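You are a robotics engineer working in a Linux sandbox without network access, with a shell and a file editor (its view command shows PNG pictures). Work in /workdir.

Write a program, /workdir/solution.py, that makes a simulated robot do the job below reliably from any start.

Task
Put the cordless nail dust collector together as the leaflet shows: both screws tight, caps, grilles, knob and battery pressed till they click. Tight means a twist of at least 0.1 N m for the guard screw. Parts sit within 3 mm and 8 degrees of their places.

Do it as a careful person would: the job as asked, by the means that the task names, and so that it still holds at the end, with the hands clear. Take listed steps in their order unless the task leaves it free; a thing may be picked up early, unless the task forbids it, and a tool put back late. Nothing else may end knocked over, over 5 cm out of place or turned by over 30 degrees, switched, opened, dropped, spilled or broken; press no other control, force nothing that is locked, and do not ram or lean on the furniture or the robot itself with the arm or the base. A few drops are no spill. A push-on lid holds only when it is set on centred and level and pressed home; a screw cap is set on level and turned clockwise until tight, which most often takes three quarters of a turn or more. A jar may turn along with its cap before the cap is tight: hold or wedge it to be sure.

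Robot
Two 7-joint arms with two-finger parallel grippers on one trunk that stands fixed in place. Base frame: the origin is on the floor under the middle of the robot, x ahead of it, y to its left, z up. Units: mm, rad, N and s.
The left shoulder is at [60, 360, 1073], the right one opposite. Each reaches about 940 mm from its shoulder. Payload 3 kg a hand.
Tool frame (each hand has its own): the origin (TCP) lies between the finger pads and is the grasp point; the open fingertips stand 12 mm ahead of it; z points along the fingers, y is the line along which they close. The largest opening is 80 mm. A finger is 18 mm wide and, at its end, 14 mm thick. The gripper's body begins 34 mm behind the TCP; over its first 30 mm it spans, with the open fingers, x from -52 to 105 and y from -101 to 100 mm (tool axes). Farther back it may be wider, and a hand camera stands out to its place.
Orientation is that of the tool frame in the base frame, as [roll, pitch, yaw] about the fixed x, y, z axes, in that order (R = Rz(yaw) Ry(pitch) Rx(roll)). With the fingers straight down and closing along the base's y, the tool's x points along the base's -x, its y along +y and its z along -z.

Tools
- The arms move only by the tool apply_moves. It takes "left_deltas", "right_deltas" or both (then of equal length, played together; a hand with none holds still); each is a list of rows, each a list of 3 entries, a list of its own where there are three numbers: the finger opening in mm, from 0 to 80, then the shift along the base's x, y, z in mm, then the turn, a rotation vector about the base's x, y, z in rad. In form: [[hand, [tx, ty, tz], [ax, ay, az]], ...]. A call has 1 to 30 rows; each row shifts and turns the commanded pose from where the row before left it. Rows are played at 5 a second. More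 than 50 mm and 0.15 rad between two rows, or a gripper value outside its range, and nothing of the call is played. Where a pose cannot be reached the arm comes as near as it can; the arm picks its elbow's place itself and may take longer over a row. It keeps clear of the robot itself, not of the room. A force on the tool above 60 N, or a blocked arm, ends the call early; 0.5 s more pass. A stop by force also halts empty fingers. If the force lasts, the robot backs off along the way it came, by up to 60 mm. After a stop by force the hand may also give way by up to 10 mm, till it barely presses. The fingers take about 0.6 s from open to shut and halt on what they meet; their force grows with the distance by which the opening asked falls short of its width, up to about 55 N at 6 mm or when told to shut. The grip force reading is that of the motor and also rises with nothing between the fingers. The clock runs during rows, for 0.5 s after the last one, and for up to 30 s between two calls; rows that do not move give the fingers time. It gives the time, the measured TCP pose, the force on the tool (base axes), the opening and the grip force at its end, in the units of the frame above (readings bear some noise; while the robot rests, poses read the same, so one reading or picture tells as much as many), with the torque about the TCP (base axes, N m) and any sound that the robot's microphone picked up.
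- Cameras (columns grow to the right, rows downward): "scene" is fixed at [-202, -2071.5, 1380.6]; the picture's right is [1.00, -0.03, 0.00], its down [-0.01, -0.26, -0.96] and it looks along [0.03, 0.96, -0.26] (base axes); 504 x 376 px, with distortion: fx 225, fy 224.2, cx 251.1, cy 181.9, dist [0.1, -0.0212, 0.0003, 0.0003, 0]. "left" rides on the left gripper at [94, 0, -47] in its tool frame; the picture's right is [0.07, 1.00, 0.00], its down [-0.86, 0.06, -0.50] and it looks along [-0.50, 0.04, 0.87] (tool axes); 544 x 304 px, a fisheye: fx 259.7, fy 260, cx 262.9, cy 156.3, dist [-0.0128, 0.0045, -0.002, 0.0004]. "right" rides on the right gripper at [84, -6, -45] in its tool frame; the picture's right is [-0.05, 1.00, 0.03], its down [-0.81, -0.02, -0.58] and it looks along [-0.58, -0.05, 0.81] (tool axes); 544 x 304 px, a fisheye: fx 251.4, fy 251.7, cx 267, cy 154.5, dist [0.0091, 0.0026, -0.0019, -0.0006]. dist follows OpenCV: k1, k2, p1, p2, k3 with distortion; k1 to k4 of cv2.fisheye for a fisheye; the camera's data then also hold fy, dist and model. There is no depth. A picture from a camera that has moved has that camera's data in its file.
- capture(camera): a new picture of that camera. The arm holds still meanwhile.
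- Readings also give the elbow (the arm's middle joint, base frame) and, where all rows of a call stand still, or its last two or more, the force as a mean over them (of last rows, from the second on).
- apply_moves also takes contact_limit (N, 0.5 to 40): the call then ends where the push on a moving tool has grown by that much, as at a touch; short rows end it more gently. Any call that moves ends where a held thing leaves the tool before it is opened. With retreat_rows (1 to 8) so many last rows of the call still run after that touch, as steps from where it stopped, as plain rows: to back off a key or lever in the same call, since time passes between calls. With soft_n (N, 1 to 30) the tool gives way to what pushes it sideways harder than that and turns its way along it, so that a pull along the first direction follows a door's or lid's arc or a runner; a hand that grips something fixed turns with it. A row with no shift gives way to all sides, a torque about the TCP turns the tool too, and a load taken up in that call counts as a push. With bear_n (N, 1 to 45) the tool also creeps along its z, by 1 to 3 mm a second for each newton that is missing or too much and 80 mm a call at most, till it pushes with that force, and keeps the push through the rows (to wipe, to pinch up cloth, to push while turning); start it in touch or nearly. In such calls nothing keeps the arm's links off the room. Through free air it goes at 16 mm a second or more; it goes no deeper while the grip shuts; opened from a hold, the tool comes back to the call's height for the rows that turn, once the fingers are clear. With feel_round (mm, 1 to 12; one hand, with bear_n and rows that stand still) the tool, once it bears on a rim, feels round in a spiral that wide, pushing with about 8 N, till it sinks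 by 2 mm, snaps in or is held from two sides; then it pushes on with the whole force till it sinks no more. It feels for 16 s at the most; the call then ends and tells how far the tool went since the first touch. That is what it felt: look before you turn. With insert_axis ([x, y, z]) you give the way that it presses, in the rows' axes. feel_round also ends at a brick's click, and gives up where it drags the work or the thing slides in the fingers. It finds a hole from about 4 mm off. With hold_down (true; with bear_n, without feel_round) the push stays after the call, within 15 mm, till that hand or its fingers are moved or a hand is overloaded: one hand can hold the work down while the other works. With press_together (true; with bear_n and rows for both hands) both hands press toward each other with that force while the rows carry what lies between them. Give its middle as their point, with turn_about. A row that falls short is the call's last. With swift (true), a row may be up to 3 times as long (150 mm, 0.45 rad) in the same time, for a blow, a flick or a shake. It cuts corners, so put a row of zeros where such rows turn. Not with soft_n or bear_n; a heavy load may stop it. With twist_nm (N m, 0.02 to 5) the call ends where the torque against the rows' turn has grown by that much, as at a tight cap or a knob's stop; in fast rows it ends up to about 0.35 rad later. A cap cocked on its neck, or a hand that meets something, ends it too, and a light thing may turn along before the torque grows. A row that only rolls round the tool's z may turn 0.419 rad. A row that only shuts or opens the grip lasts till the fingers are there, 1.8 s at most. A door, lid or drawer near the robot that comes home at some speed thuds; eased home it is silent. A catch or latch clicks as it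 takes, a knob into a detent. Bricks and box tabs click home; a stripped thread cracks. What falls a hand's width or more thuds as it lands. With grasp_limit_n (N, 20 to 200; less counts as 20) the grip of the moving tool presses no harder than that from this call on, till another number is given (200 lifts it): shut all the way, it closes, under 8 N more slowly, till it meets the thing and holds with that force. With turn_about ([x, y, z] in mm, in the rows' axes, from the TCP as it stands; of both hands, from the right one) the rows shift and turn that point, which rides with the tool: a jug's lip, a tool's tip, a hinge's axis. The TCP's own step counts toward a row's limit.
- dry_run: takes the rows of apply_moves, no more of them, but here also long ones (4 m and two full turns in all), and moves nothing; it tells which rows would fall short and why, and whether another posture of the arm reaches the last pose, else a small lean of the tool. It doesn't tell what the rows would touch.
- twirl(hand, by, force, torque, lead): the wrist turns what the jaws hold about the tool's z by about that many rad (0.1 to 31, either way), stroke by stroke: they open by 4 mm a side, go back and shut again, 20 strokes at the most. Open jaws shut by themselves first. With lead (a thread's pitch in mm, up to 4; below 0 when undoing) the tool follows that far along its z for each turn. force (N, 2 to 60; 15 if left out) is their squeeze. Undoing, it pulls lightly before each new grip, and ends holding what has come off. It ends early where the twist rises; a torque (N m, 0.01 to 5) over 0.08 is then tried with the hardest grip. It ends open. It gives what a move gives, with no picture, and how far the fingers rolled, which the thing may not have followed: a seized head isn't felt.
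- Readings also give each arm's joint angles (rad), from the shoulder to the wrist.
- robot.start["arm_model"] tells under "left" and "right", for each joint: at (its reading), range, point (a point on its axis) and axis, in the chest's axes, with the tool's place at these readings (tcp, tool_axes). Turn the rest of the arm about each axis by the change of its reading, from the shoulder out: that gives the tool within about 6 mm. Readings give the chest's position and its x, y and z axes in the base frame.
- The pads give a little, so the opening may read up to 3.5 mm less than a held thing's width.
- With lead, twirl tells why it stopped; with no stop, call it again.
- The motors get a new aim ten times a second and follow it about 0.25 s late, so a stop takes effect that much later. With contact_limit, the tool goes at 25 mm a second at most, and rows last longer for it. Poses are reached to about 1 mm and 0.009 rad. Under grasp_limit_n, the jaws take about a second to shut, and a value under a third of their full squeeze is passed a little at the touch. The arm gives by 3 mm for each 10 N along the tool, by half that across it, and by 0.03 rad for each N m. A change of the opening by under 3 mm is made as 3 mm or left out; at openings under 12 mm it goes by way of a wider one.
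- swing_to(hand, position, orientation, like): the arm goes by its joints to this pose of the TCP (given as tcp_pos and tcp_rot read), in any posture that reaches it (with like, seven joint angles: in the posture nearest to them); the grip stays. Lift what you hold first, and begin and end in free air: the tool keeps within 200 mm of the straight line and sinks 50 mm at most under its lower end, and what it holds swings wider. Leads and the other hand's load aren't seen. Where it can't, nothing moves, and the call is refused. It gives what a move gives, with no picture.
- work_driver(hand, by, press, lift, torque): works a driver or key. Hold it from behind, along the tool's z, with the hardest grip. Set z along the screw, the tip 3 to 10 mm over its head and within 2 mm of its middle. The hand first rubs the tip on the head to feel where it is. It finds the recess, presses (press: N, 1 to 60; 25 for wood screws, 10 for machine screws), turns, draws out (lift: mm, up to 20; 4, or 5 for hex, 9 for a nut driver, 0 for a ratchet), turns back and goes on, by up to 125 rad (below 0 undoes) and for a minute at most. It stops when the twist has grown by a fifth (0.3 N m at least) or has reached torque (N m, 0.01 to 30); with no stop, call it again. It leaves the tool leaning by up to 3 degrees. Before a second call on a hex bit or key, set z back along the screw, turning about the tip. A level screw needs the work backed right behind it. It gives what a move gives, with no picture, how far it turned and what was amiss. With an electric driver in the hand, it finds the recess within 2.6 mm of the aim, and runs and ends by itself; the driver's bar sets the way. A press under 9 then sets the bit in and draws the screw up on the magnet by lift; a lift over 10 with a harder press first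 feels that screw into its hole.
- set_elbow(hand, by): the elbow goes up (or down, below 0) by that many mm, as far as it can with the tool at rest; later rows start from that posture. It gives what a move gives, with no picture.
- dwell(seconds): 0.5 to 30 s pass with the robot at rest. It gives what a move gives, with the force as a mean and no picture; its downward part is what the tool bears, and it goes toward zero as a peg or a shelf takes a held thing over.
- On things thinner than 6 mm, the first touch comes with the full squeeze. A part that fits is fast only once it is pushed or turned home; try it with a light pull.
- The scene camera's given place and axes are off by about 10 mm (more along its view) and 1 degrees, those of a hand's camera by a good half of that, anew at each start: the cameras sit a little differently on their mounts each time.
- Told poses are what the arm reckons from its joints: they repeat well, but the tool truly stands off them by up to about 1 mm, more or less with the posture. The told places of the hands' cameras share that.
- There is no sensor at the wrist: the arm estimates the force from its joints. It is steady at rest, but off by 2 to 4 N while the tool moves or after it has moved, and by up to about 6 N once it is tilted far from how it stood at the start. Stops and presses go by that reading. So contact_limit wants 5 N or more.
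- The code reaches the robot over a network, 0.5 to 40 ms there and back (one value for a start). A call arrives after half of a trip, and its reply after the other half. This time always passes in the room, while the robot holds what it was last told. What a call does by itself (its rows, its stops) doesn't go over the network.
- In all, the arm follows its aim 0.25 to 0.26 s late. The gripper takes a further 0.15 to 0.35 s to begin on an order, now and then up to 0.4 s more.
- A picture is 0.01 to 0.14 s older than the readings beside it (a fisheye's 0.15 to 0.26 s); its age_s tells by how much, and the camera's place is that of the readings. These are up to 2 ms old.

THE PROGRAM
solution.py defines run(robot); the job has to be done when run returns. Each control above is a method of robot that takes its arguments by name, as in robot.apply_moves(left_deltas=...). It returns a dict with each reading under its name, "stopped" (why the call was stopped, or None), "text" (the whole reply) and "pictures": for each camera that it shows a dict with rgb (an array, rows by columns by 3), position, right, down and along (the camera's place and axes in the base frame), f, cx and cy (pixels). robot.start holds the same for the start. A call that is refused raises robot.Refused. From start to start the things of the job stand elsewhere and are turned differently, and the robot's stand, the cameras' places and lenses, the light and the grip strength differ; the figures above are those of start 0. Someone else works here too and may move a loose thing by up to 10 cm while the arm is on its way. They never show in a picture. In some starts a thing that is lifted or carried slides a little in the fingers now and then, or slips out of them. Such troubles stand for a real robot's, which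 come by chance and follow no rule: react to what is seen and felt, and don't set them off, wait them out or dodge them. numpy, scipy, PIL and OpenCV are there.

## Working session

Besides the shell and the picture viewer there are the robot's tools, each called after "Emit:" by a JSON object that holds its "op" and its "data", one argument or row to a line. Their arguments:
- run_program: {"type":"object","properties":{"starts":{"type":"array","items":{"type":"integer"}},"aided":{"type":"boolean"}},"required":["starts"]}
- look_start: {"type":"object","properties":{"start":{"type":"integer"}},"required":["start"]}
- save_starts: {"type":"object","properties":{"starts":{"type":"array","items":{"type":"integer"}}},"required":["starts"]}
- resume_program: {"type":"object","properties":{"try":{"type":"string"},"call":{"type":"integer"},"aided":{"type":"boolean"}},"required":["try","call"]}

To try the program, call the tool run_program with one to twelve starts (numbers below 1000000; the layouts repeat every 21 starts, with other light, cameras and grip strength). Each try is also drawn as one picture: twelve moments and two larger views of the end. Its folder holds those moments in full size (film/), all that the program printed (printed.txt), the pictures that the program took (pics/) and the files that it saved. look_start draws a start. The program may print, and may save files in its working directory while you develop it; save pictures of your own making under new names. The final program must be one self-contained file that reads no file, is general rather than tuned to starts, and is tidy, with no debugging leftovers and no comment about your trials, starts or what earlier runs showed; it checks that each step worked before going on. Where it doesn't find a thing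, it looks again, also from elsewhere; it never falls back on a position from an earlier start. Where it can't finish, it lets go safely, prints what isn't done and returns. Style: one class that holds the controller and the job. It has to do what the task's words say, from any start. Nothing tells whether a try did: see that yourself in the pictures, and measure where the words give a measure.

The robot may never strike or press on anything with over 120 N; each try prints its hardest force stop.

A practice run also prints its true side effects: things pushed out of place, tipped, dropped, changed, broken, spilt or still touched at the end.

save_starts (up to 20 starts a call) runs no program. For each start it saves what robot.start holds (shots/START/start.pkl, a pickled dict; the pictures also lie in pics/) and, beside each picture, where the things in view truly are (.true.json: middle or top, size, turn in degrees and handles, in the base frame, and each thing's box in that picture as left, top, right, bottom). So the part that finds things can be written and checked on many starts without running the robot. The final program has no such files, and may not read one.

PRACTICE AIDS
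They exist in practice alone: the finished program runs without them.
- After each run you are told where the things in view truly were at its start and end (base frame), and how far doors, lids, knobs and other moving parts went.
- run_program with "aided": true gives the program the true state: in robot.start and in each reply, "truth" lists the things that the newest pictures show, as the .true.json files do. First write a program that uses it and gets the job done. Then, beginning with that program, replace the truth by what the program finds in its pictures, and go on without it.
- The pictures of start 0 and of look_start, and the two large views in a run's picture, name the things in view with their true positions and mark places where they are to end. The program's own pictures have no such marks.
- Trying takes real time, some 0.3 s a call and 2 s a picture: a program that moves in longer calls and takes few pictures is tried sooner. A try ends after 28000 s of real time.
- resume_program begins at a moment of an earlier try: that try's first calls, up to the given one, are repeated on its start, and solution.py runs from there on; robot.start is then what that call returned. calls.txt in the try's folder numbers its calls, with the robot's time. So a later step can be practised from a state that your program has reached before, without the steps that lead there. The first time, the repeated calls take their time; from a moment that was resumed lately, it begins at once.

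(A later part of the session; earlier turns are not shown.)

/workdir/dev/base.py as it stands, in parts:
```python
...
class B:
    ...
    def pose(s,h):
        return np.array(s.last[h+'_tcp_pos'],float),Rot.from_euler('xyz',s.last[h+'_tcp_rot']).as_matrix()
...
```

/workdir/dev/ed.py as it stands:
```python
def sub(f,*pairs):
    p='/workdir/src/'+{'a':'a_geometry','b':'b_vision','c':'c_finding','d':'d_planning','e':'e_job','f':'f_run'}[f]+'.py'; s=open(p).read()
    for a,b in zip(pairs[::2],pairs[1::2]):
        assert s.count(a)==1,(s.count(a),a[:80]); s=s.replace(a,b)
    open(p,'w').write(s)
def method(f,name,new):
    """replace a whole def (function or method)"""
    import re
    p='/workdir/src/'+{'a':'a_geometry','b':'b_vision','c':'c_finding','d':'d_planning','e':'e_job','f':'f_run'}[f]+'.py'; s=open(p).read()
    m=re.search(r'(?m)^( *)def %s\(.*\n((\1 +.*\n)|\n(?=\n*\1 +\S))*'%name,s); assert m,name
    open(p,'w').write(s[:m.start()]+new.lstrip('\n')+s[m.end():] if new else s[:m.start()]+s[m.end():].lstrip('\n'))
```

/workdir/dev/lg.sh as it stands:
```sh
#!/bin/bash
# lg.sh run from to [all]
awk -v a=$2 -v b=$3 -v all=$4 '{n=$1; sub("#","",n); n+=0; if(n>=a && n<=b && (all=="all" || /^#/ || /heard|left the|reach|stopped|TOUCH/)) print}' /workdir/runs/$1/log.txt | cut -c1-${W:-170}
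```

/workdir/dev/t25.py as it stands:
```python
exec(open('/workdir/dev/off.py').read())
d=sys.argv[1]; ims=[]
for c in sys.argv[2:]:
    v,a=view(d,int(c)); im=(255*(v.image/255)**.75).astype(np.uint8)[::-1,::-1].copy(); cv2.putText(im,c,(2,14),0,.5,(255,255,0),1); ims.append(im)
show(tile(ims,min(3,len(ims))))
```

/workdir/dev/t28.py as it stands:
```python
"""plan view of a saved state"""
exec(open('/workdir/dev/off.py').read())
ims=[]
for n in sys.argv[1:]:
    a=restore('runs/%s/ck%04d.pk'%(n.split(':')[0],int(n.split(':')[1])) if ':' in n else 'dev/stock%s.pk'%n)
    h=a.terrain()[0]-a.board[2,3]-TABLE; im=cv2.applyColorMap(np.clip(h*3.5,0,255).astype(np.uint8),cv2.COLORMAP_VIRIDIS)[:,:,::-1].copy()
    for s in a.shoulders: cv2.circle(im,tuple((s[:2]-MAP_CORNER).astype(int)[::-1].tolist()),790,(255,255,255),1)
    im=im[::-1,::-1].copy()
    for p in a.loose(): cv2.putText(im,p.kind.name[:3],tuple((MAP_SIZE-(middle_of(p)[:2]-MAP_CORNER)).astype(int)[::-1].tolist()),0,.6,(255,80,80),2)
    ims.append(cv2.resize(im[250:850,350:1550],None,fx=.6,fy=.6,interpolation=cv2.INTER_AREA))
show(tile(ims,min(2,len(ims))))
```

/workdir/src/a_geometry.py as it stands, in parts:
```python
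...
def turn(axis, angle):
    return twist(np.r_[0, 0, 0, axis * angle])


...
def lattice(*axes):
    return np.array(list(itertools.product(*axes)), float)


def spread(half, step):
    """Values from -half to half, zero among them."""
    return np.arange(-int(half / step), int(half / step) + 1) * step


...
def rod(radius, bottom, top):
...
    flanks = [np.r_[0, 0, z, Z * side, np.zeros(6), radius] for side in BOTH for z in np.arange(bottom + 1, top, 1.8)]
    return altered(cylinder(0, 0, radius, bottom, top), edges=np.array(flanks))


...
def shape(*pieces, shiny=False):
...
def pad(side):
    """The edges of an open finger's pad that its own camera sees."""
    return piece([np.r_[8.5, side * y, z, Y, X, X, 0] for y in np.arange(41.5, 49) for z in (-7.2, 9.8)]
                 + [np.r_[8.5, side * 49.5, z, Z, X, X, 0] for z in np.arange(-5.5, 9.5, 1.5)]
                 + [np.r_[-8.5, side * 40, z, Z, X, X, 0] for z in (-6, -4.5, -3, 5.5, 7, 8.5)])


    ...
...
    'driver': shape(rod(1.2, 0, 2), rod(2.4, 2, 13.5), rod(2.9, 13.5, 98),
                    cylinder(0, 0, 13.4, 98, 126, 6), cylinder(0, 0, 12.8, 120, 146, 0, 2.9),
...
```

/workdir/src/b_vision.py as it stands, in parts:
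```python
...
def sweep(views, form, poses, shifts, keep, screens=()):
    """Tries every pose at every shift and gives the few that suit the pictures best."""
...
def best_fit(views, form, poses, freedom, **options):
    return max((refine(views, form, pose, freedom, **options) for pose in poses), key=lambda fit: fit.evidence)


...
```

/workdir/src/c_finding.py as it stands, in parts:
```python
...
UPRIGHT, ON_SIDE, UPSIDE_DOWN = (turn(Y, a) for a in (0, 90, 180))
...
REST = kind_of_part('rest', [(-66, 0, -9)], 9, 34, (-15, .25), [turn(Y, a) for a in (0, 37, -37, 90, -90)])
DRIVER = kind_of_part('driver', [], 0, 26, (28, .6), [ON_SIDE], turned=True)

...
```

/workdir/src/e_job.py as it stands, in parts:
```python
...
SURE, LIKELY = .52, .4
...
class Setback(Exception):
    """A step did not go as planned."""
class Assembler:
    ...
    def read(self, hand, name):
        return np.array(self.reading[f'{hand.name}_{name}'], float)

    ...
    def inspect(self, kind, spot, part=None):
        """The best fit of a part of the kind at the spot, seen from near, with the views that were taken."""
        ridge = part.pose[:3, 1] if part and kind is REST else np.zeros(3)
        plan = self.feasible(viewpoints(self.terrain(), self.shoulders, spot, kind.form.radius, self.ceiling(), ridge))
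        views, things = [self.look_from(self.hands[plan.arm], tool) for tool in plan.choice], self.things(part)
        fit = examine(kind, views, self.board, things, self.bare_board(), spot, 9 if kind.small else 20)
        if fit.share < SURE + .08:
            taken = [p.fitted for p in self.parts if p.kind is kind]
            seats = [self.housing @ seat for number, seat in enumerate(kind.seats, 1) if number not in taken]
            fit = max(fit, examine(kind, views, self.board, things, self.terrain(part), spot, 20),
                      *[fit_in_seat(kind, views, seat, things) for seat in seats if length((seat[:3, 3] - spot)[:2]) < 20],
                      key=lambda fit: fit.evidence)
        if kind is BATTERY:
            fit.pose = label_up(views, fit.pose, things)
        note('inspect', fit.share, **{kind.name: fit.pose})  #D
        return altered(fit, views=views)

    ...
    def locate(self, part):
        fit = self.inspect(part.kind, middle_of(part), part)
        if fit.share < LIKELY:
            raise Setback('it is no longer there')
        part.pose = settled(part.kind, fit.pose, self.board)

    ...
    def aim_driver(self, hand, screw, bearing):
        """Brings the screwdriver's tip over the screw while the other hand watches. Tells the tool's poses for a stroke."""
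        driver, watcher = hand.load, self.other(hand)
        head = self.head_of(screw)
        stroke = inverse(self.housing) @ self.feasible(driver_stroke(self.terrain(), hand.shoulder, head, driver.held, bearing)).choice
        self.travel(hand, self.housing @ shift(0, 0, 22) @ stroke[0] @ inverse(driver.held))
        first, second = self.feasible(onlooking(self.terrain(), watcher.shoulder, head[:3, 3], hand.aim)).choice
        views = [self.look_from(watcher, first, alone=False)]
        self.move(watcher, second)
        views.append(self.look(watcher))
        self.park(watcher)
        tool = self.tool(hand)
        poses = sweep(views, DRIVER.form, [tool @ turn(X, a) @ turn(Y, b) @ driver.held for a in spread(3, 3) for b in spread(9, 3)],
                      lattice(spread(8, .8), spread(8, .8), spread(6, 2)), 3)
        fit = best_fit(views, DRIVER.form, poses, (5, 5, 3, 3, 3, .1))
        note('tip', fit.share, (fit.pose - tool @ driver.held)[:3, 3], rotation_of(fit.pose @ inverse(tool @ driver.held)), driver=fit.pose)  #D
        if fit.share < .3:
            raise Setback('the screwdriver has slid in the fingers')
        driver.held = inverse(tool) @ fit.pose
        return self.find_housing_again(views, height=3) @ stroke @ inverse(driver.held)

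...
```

View /workdir/v/a.png

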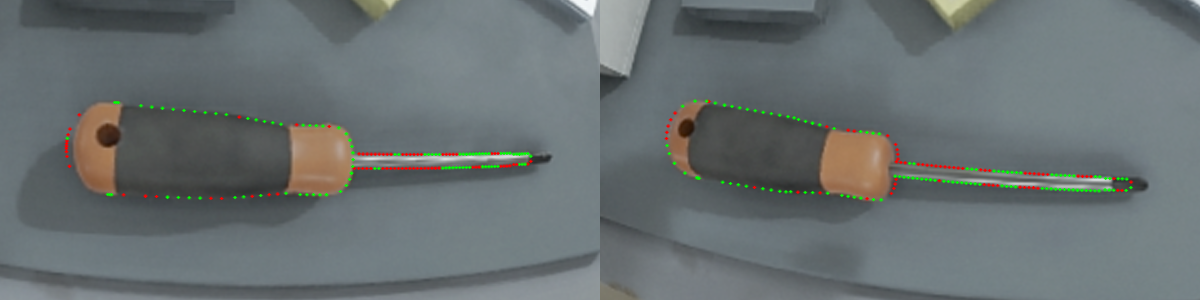

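```bash
cd /workdir && python3 - <<'E'
exec(open('/workdir/dev/ed.py').read())
sub('a',"rod(2.9, 13.5, 98)","rod(2.7, 13.5, 98)")
sub('c',"(28, .6), [ON_SIDE], turned","(28, .6), [turn(Y, 87.6)], turned")
sub('e',"""        poses = sweep(views, DRIVER.form, [tool @ turn(X, a) @ turn(Y, b) @ driver.held for a in spread(3, 3) for b in spread(9, 3)],
                      lattice(spread(8, .8), spread(8, .8), spread(6, 2)), 3)
        fit = best_fit(views, DRIVER.form, poses, (5, 5, 3, 3, 3, .1))
""","""        poses = [tool @ turn(X, a) @ turn(Y, b) @ driver.held for a in spread(6, 1.2) for b in spread(14, 1.2)]
        poses = sweep(views, DRIVER.form, poses, lattice(spread(5, .6), spread(5, .6), spread(9, 1.5)), 6)
        fit = best_fit(views, DRIVER.form, poses, (5, 5, 3, 3, 3, .1), reaches=(2, 1.5))
""","        if fit.share < .3:\n            raise Setback('the screwdriver has","        if fit.share < LIKELY:\n            raise Setback('the screwdriver has",
"        ridge = part.pose[:3, 1] if part and kind is REST else np.zeros(3)\n","        ridge = part.pose[:3, :3] @ (Y * (kind is REST) + Z * (kind is DRIVER)) if part else np.zeros(3)\n")
E
W=150 dev/lg.sh 038_start0 779 784;  W=150 dev/lg.sh 038_start20 170 212 | grep -v "housing 5"; python3 dev/t28.py 038_start0:779 038_start20:368; cp v/a.png v/b.png; python3 dev/t25.py 038_start0 782 784; python3 -c "
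import cv2,numpy as np
a,b=cv2.imread('v/a.png'),cv2.imread('v/b.png'); a=np.pad(a,((0,0),(0,b.shape[1]-a.shape[1]),(0,0))); cv2.imwrite('v/a.png',np.vstack([b,a]))"
```

```text
#779 ===== fit rest 1
#784 inspect 0.72 rest@[562. 174. 735.] err[ 0.6  0.1 -0.9] t94/90
#784 plan rest inf left 0 direct <[552. 176. 736.] [-15. -89.] -99> <[ 660. -207.  790.] [ 0. -0.] 86>
#784 SETBACK no hand can get at it
#170 inspect 0.62 cap@[506. 340. 745.] err[ 1.1 -0.4 -0.1] t90/84
#170 plan cap 9.13 left 9 direct <[517. 335. 751.] [18. 42.] -23> <[665. -10. 783.] [-44.  -3.] -87>
#172 pick cap left <[517. 335. 751.] [18. 42.] -23> 0.63 30 [ 0.1 -0.3 -0.2] cap@[506. 340. 745.] err[ 1.1 -0.4 -0.4] t90/84
  173 l n7 t404/639 [515.7 334.3 755.2] F [ 0.  1. -0.] M-0.01 w24.5/0 conta=8 TOUCH7
#177   slid? 0.50 0.57 [-4.5  0.   1.9 -0.2  8.3  0.2]
#177 held 0.50 31 [ 0.8 -0.1 -0.1] [-0.1  1.9  0.1] cap@[665. -16. 807.] err[ 0.1  0.4 -0.2] t2/174
#179   slid? 0.26 0.32 [ 0.7 -0.1 -0.7 -0.  -6.   0. ]
#179 held 0.26 61 [ 0.3  0.  -0.1] [-0.2  0.2  0.2] cap@[665. -16. 783.] err[-4.8 81.8 10.8] t0/0
  181 l n5 t417/660 [663.9  -8.7 790.3] F [0. 3. 3.] M0.30 w14.4/54 conta=7 TOUCH5
#181 lowered [-0.2 -0.   5.4] of 5.50
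#185 pushed [-0.1 -0.4  5.4]
#186 felt round [-1.6 -3.9  5.2]
#189   slid? 0.52 0.54 [-3.4  0.   1.3 -0.1  3.8  0.1]
#189 held 0.52 29 [-0.  -0.2 -0.1] [-0.2 -0.9  0.2] cap@[663. -17. 803.] err[-0.3  0.8 -0.7] t1/176
#191   slid? 0.27 0.29 [-0.8  0.   0.3 -0.2 -5.8  0.2]
#191 held 0.27 58 [ 0.2 -0.  -0.2] [-0.1 -0.1  0.1] cap@[664. -17. 781.] err[-6.1 81.4  8.8] t0/0
  193 l n5 t444/738 [663.2 -10.  790.3] F [ 1.  4. -0.] M0.17 w14.4/54 conta=7 TOUCH4
#193 lowered [-0.9 -0.8  5.9] of 5.50
#196 pushed [-0.7 -0.6  5.9]
#197 felt round [-3.1 -3.9  5.9]
#200   slid? 0.47 0.53 [ 0.1  0.  -0.5  0.2  1.  -0.2]
#200 held 0.47 30 [ 0.4  0.1 -0.2] [ 0.   0.4 -0. ] cap@[663. -17. 803.] err[-0.1  1.  -0.8] t1/176
#202   slid? 0.26 0.30 [-4.   0.1  1.8  0.1  4.5 -0.1]
#202 held 0.26 59 [ 0.3  0.1 -0.2] [-0. -0.  0.] cap@[664. -16. 781.] err[-6.2 81.6  9. ] t0/0
  204 l n5 t470/809 [662.8 -10.4 790.5] F [1. 3. 1.] M0.39 w14.4/53 conta=7 TOUCH4
#204 lowered [-1.3 -0.3  5.4] of 5.50
#207 pushed [-1.  -0.4  5.3]
#208 felt round [-3.5 -2.8  5.1]
#209 SETBACK it does not go in
  212 l n4 t498/882 [606.1 224.5 759.2] F [-0.  0.  1.] M0.09 w14.4/54 conta=6 TOUCH3
```

View /workdir/v/a.png

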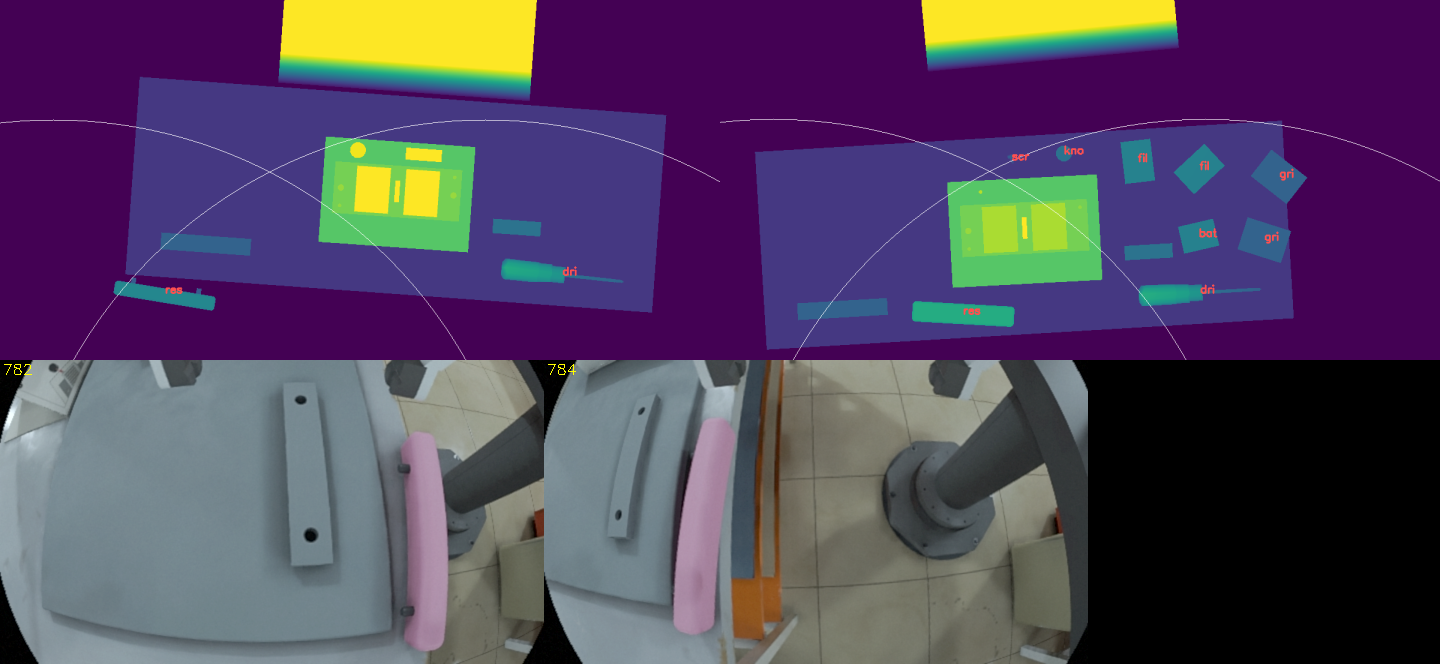

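```bash
cd /workdir && wc -l src/* && cat src/a_geometry.py
```

```text
   219 src/a_geometry.py
   263 src/b_vision.py
   206 src/c_finding.py
   358 src/d_planning.py
   742 src/e_job.py
    54 src/f_run.py
  1842 total
"""Puts the cordless nail dust collector together.

Lengths are in mm, forces in N, and angles in degrees unless a name says otherwise.
A pose is a 4 x 4 matrix in the robot's base frame.
"""
import itertools
import re
from contextlib import suppress
from types import SimpleNamespace as Record

import cv2
import numpy as np
from scipy.optimize import least_squares
from scipy.spatial.distance import cdist
from scipy.spatial.transform import Rotation

X, Y, Z = np.eye(3)
BOTH = (1, -1)


# ---------------------------------------------------------------- poses

def shift(*xyz):
    pose = np.eye(4)
    pose[:3, 3] = xyz
    return pose


def twist(vector):
    """A pose from a shift and a rotation vector."""
    pose = shift(*vector[:3])
    pose[:3, :3] = cv2.Rodrigues(np.radians(np.asarray(vector[3:6], float)))[0]
    return pose


def turn(axis, angle):
    return twist(np.r_[0, 0, 0, axis * angle])


def rotation_of(pose):
    return Rotation.from_matrix(pose[:3, :3]).as_rotvec(degrees=True)


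def untwist(pose):
    return np.r_[pose[:3, 3], rotation_of(pose)]


def inverse(pose):
    return np.linalg.inv(pose)


def carry(pose, points):
    return np.asarray(points) @ pose[:3, :3].T + pose[:3, 3]


def length(vectors):
    return np.linalg.norm(vectors, axis=-1)


def unit(vectors):
    return vectors / (length(vectors)[..., None] + 1e-9)


def dot(a, b):
    return (a * b).sum(-1)


def angle_between(a, b):
    return np.degrees(np.arccos(np.clip(dot(unit(a), unit(b)), -1, 1)))


def lattice(*axes):
    return np.array(list(itertools.product(*axes)), float)


def spread(half, step):
    """Values from -half to half, zero among them."""
    return np.arange(-int(half / step), int(half / step) + 1) * step


# ---------------------------------------------------------------- shapes
# A shape is a list of convex pieces. Each piece holds samples of its edges:
# place, direction, the normals of the two faces that meet there, and the edge's rounding.

SLABS = unit(np.array([(np.cos(a), np.sin(a), 0) for a in np.arange(6) * np.pi / 6]
                      + [(0, 0, 1), (1, 0, 1), (-1, 0, 1), (0, 1, 1), (0, -1, 1)]))


def piece(edges, solid=True):
    edges = np.array(edges, float)
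    place, first, second, rounding = edges[:, :3], edges[:, 6:9], edges[:, 9:12], edges[:, 12:]
    hull = np.vstack([place + rounding * n for n in (first, second, unit(first + second))])
    reach = hull @ SLABS.T
    return Record(edges=edges, solid=solid, hull=np.unique(hull.round(2), axis=0),
                  low=reach.min(0) + .5, high=reach.max(0) - .5)


def along(low, high):
    count = int(np.clip(np.sqrt(high - low) * 1.7, 3, 28))
    return low + (high - low) * (np.arange(count) + .5) / count


def box(x, y, half_x, half_y, bottom, top, rounding=0.):
    """A block; without height it is the outline of an opening in a top face."""
    ends = np.array([[x - half_x, y - half_y, bottom], [x + half_x, y + half_y, top]]) + [[rounding], [-rounding]]
    axes, edges = np.eye(3), []
    for run, a, b in ((0, 1, 2), (1, 0, 2), (2, 0, 1)):
        for i, j in itertools.product((0, 1), (0, 1)):
            if top > bottom or (run < 2 and j):
                second = axes[b] * (2 * j - 1)
                first = axes[a] * (2 * i - 1) if top > bottom else second
                corner = axes[a] * ends[i, a] + axes[b] * ends[j, b]
                edges += [np.r_[corner + axes[run] * s, axes[run], first, second, rounding] for s in along(*ends[:, run])]
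    return piece(edges, top > bottom)


def rim(x, y, z, radius, facing, rounding=0., wall=True):
    count = 4 * int(2 + 1.2 * np.sqrt(radius))
    spokes = [turn(Z, 360 * i / count)[:3, 0] for i in range(count)]
    return [np.r_[(x, y, z - facing * rounding) + spoke * (radius - rounding), np.cross(Z, spoke),
                  spoke if wall else Z * facing, Z * facing, rounding] for spoke in spokes]


def cylinder(x, y, radius, bottom, top, rounding=0., widening=0.):
    flanks = [np.r_[x, y, z, Z * side, np.zeros(6), radius + widening * (z - bottom) / (top - bottom)]
              for side in BOTH for z in along(bottom + rounding, top - rounding)]
    return piece(rim(x, y, bottom, radius, -1, rounding) + rim(x, y, top, radius + widening, 1, rounding) + flanks)


def rod(radius, bottom, top):
    """A thin cylinder, of which only the flanks show."""
    flanks = [np.r_[0, 0, z, Z * side, np.zeros(6), radius] for side in BOTH for z in np.arange(bottom + 1, top, 1.8)]
    return altered(cylinder(0, 0, radius, bottom, top), edges=np.array(flanks))


def hole(x, y, z, radius, facing=1):
    return piece(rim(x, y, z, radius, facing, wall=False), solid=False)


def altered(record, **changes):
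    return Record(**{**vars(record), **changes})


def filling(*sizes):
    """A block that hides what is behind it and shows no edges of its own."""
    return altered(box(*sizes), edges=np.zeros((0, 13)))


def shape(*pieces, shiny=False):
    solids = [p for p in pieces if p.solid]
    hull = np.vstack([p.hull for p in solids])
    middle = (hull.min(0) + hull.max(0)) / 2
    pieces = solids + [p for p in pieces if not p.solid]
    return Record(shiny=shiny, edges=np.vstack([p.edges for p in pieces]), pieces=pieces, solids=solids, hull=hull,
                  owner=np.repeat(np.arange(len(pieces)), [len(p.edges) for p in pieces]),
                  middle=middle, radius=length(hull - middle).max(), sparse=hull[::len(hull) // 200 + 1],
                  balance=np.average([p.hull.mean(0) for p in solids], 0, [np.ptp(p.hull, axis=0).prod() for p in solids]),
                  low=np.array([p.low for p in solids]), high=np.array([p.high for p in solids]))


def joined(members):
    """One shape from several, each shifted to its place."""
    return shape(*[altered(p, edges=p.edges + np.r_[place, np.zeros(10)], hull=p.hull + place,
                           low=p.low + SLABS @ place, high=p.high + SLABS @ place)
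                   for form, place in members for p in form.pieces])


def hidden(form, pose, eye, points):
    """For each point and each solid piece of the shape: whether the piece hides the point from the eye."""
    back = inverse(pose)
    start = carry(back, eye) @ SLABS.T
    run = (carry(back, points) @ SLABS.T - start)[:, None] + 1e-9
    near, far = (form.low - start) / run, (form.high - start) / run
    enter, leave = np.minimum(near, far).max(-1), np.maximum(near, far).min(-1)
    return (enter < leave) & (enter < 1) & (leave > 0)


def fingers(opening):
    return shape(*[box(0, s * (opening / 2 + 7.3), 9.3, 8, -12, 12.7) for s in BOTH],
                 *[box(0, s * (opening / 2 + 14), 12, 15, -60, -6) for s in BOTH])


def pad(side):
    """The edges of an open finger's pad that its own camera sees."""
    return piece([np.r_[8.5, side * y, z, Y, X, X, 0] for y in np.arange(41.5, 49) for z in (-7.2, 9.8)]
                 + [np.r_[8.5, side * 49.5, z, Z, X, X, 0] for z in np.arange(-5.5, 9.5, 1.5)]
                 + [np.r_[-8.5, side * 40, z, Z, X, X, 0] for z in (-6, -4.5, -3, 5.5, 7, 8.5)])


SHAPES = {
    'pads': shape(*map(pad, BOTH)),
    'housing': shape(altered(box(0, 0, 88, 125, -42, 0), solid=False), filling(0, 0, 88, 125, -42, -30),
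                     filling(-60, 0, 28, 125, -42, 0), filling(65, 0, 23, 125, -42, 0),
                     *[filling(0, 101.5 * s, 88, 23.5, -42, 0) for s in BOTH],
                     box(5, 0, 37, 78, 0, 0), box(69, -40, 10.55, 30.55, 0, 0),
                     *[cylinder(5, 41 * s, 3, -30, -6) for s in BOTH],
                     *[hole(5, 94 * s, 0, 3.25) for s in BOTH], *[hole(-66, 55 * s, 0, 4.5) for s in BOTH],
                     *[cylinder(5 + 30 * s, -94 * s, 3, 0, 7) for s in BOTH], cylinder(69, 70, 3, 0, 11)),
    'board': shape(box(-5, 0, 165, 440, -54, -42), box(-45, -205, 12, 40, -42, -26), box(-110, 310, 14, 75, -42, -31),
                   *[hole(-45, -205 + 22 * s, -26, 3.5) for s in BOTH],
                   *[hole(-110, 310 + 55 * s, -31, 4.7) for s in BOTH]),
    'blocks': shape(box(-45, -205, 12, 40, -42, -26), box(-110, 310, 14, 75, -42, -31)),
    'leaflet': shape(box(160, 0, 160, 210, -6, 0)),
    'fan': shape(cylinder(0, 0, 33, 0, 8), cylinder(0, 0, 9, 8, 18), hole(0, 0, 18, 3.3)),
    'cap': shape(cylinder(0, 0, 8.35, 0, 10, .7), hole(0, 0, 0, 3.2, -1)),
    'guard': shape(box(0, 0, 43, 106, 0, 4), box(0, 0, 18, 4, 4, 24, 1),
                   *[box(0, 41 * s, 38.5, 28.5, 4, 10) for s in BOTH],
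                   *[hole(x * s, -94 * s, 4, 3.4) for s in BOTH for x in (0, 30)]),
    'screw': shape(cylinder(0, 0, 1.7, 0, 2.5), cylinder(0, 0, 2.7, 2.5, 11), cylinder(0, 0, 5.2, 11, 15, .3),
                   hole(0, 0, 15, 3), shiny=True),
    'filter': shape(box(0, 0, 35, 25, 0, 20)),
    'grille': shape(box(0, 0, 38, 28, 0, 11), *[box(x, 0, 2.75, 21.5, 11, 11) for x in spread(28, 9.2)]),
    'battery': shape(box(0, 0, 10, 30, 0, 46)),
    'knob': shape(cylinder(0, 0, 13, 0, 16, 1.3), hole(0, 0, 0, 3.2, -1)),
    'rest': shape(box(0, 0, 17, 85, 9, 33, 6), *[cylinder(0, 55 * s, 4, 0, 9) for s in BOTH]),
    'driver': shape(rod(1.2, 0, 2), rod(2.4, 2, 13.5), rod(2.7, 13.5, 98),
                    cylinder(0, 0, 13.4, 98, 126, 6), cylinder(0, 0, 12.8, 120, 146, 0, 2.9),
                    cylinder(0, 0, 15.6, 142, 186, 2.1, 1.2), cylinder(0, 0, 17, 170, 204, 16)),
}
```

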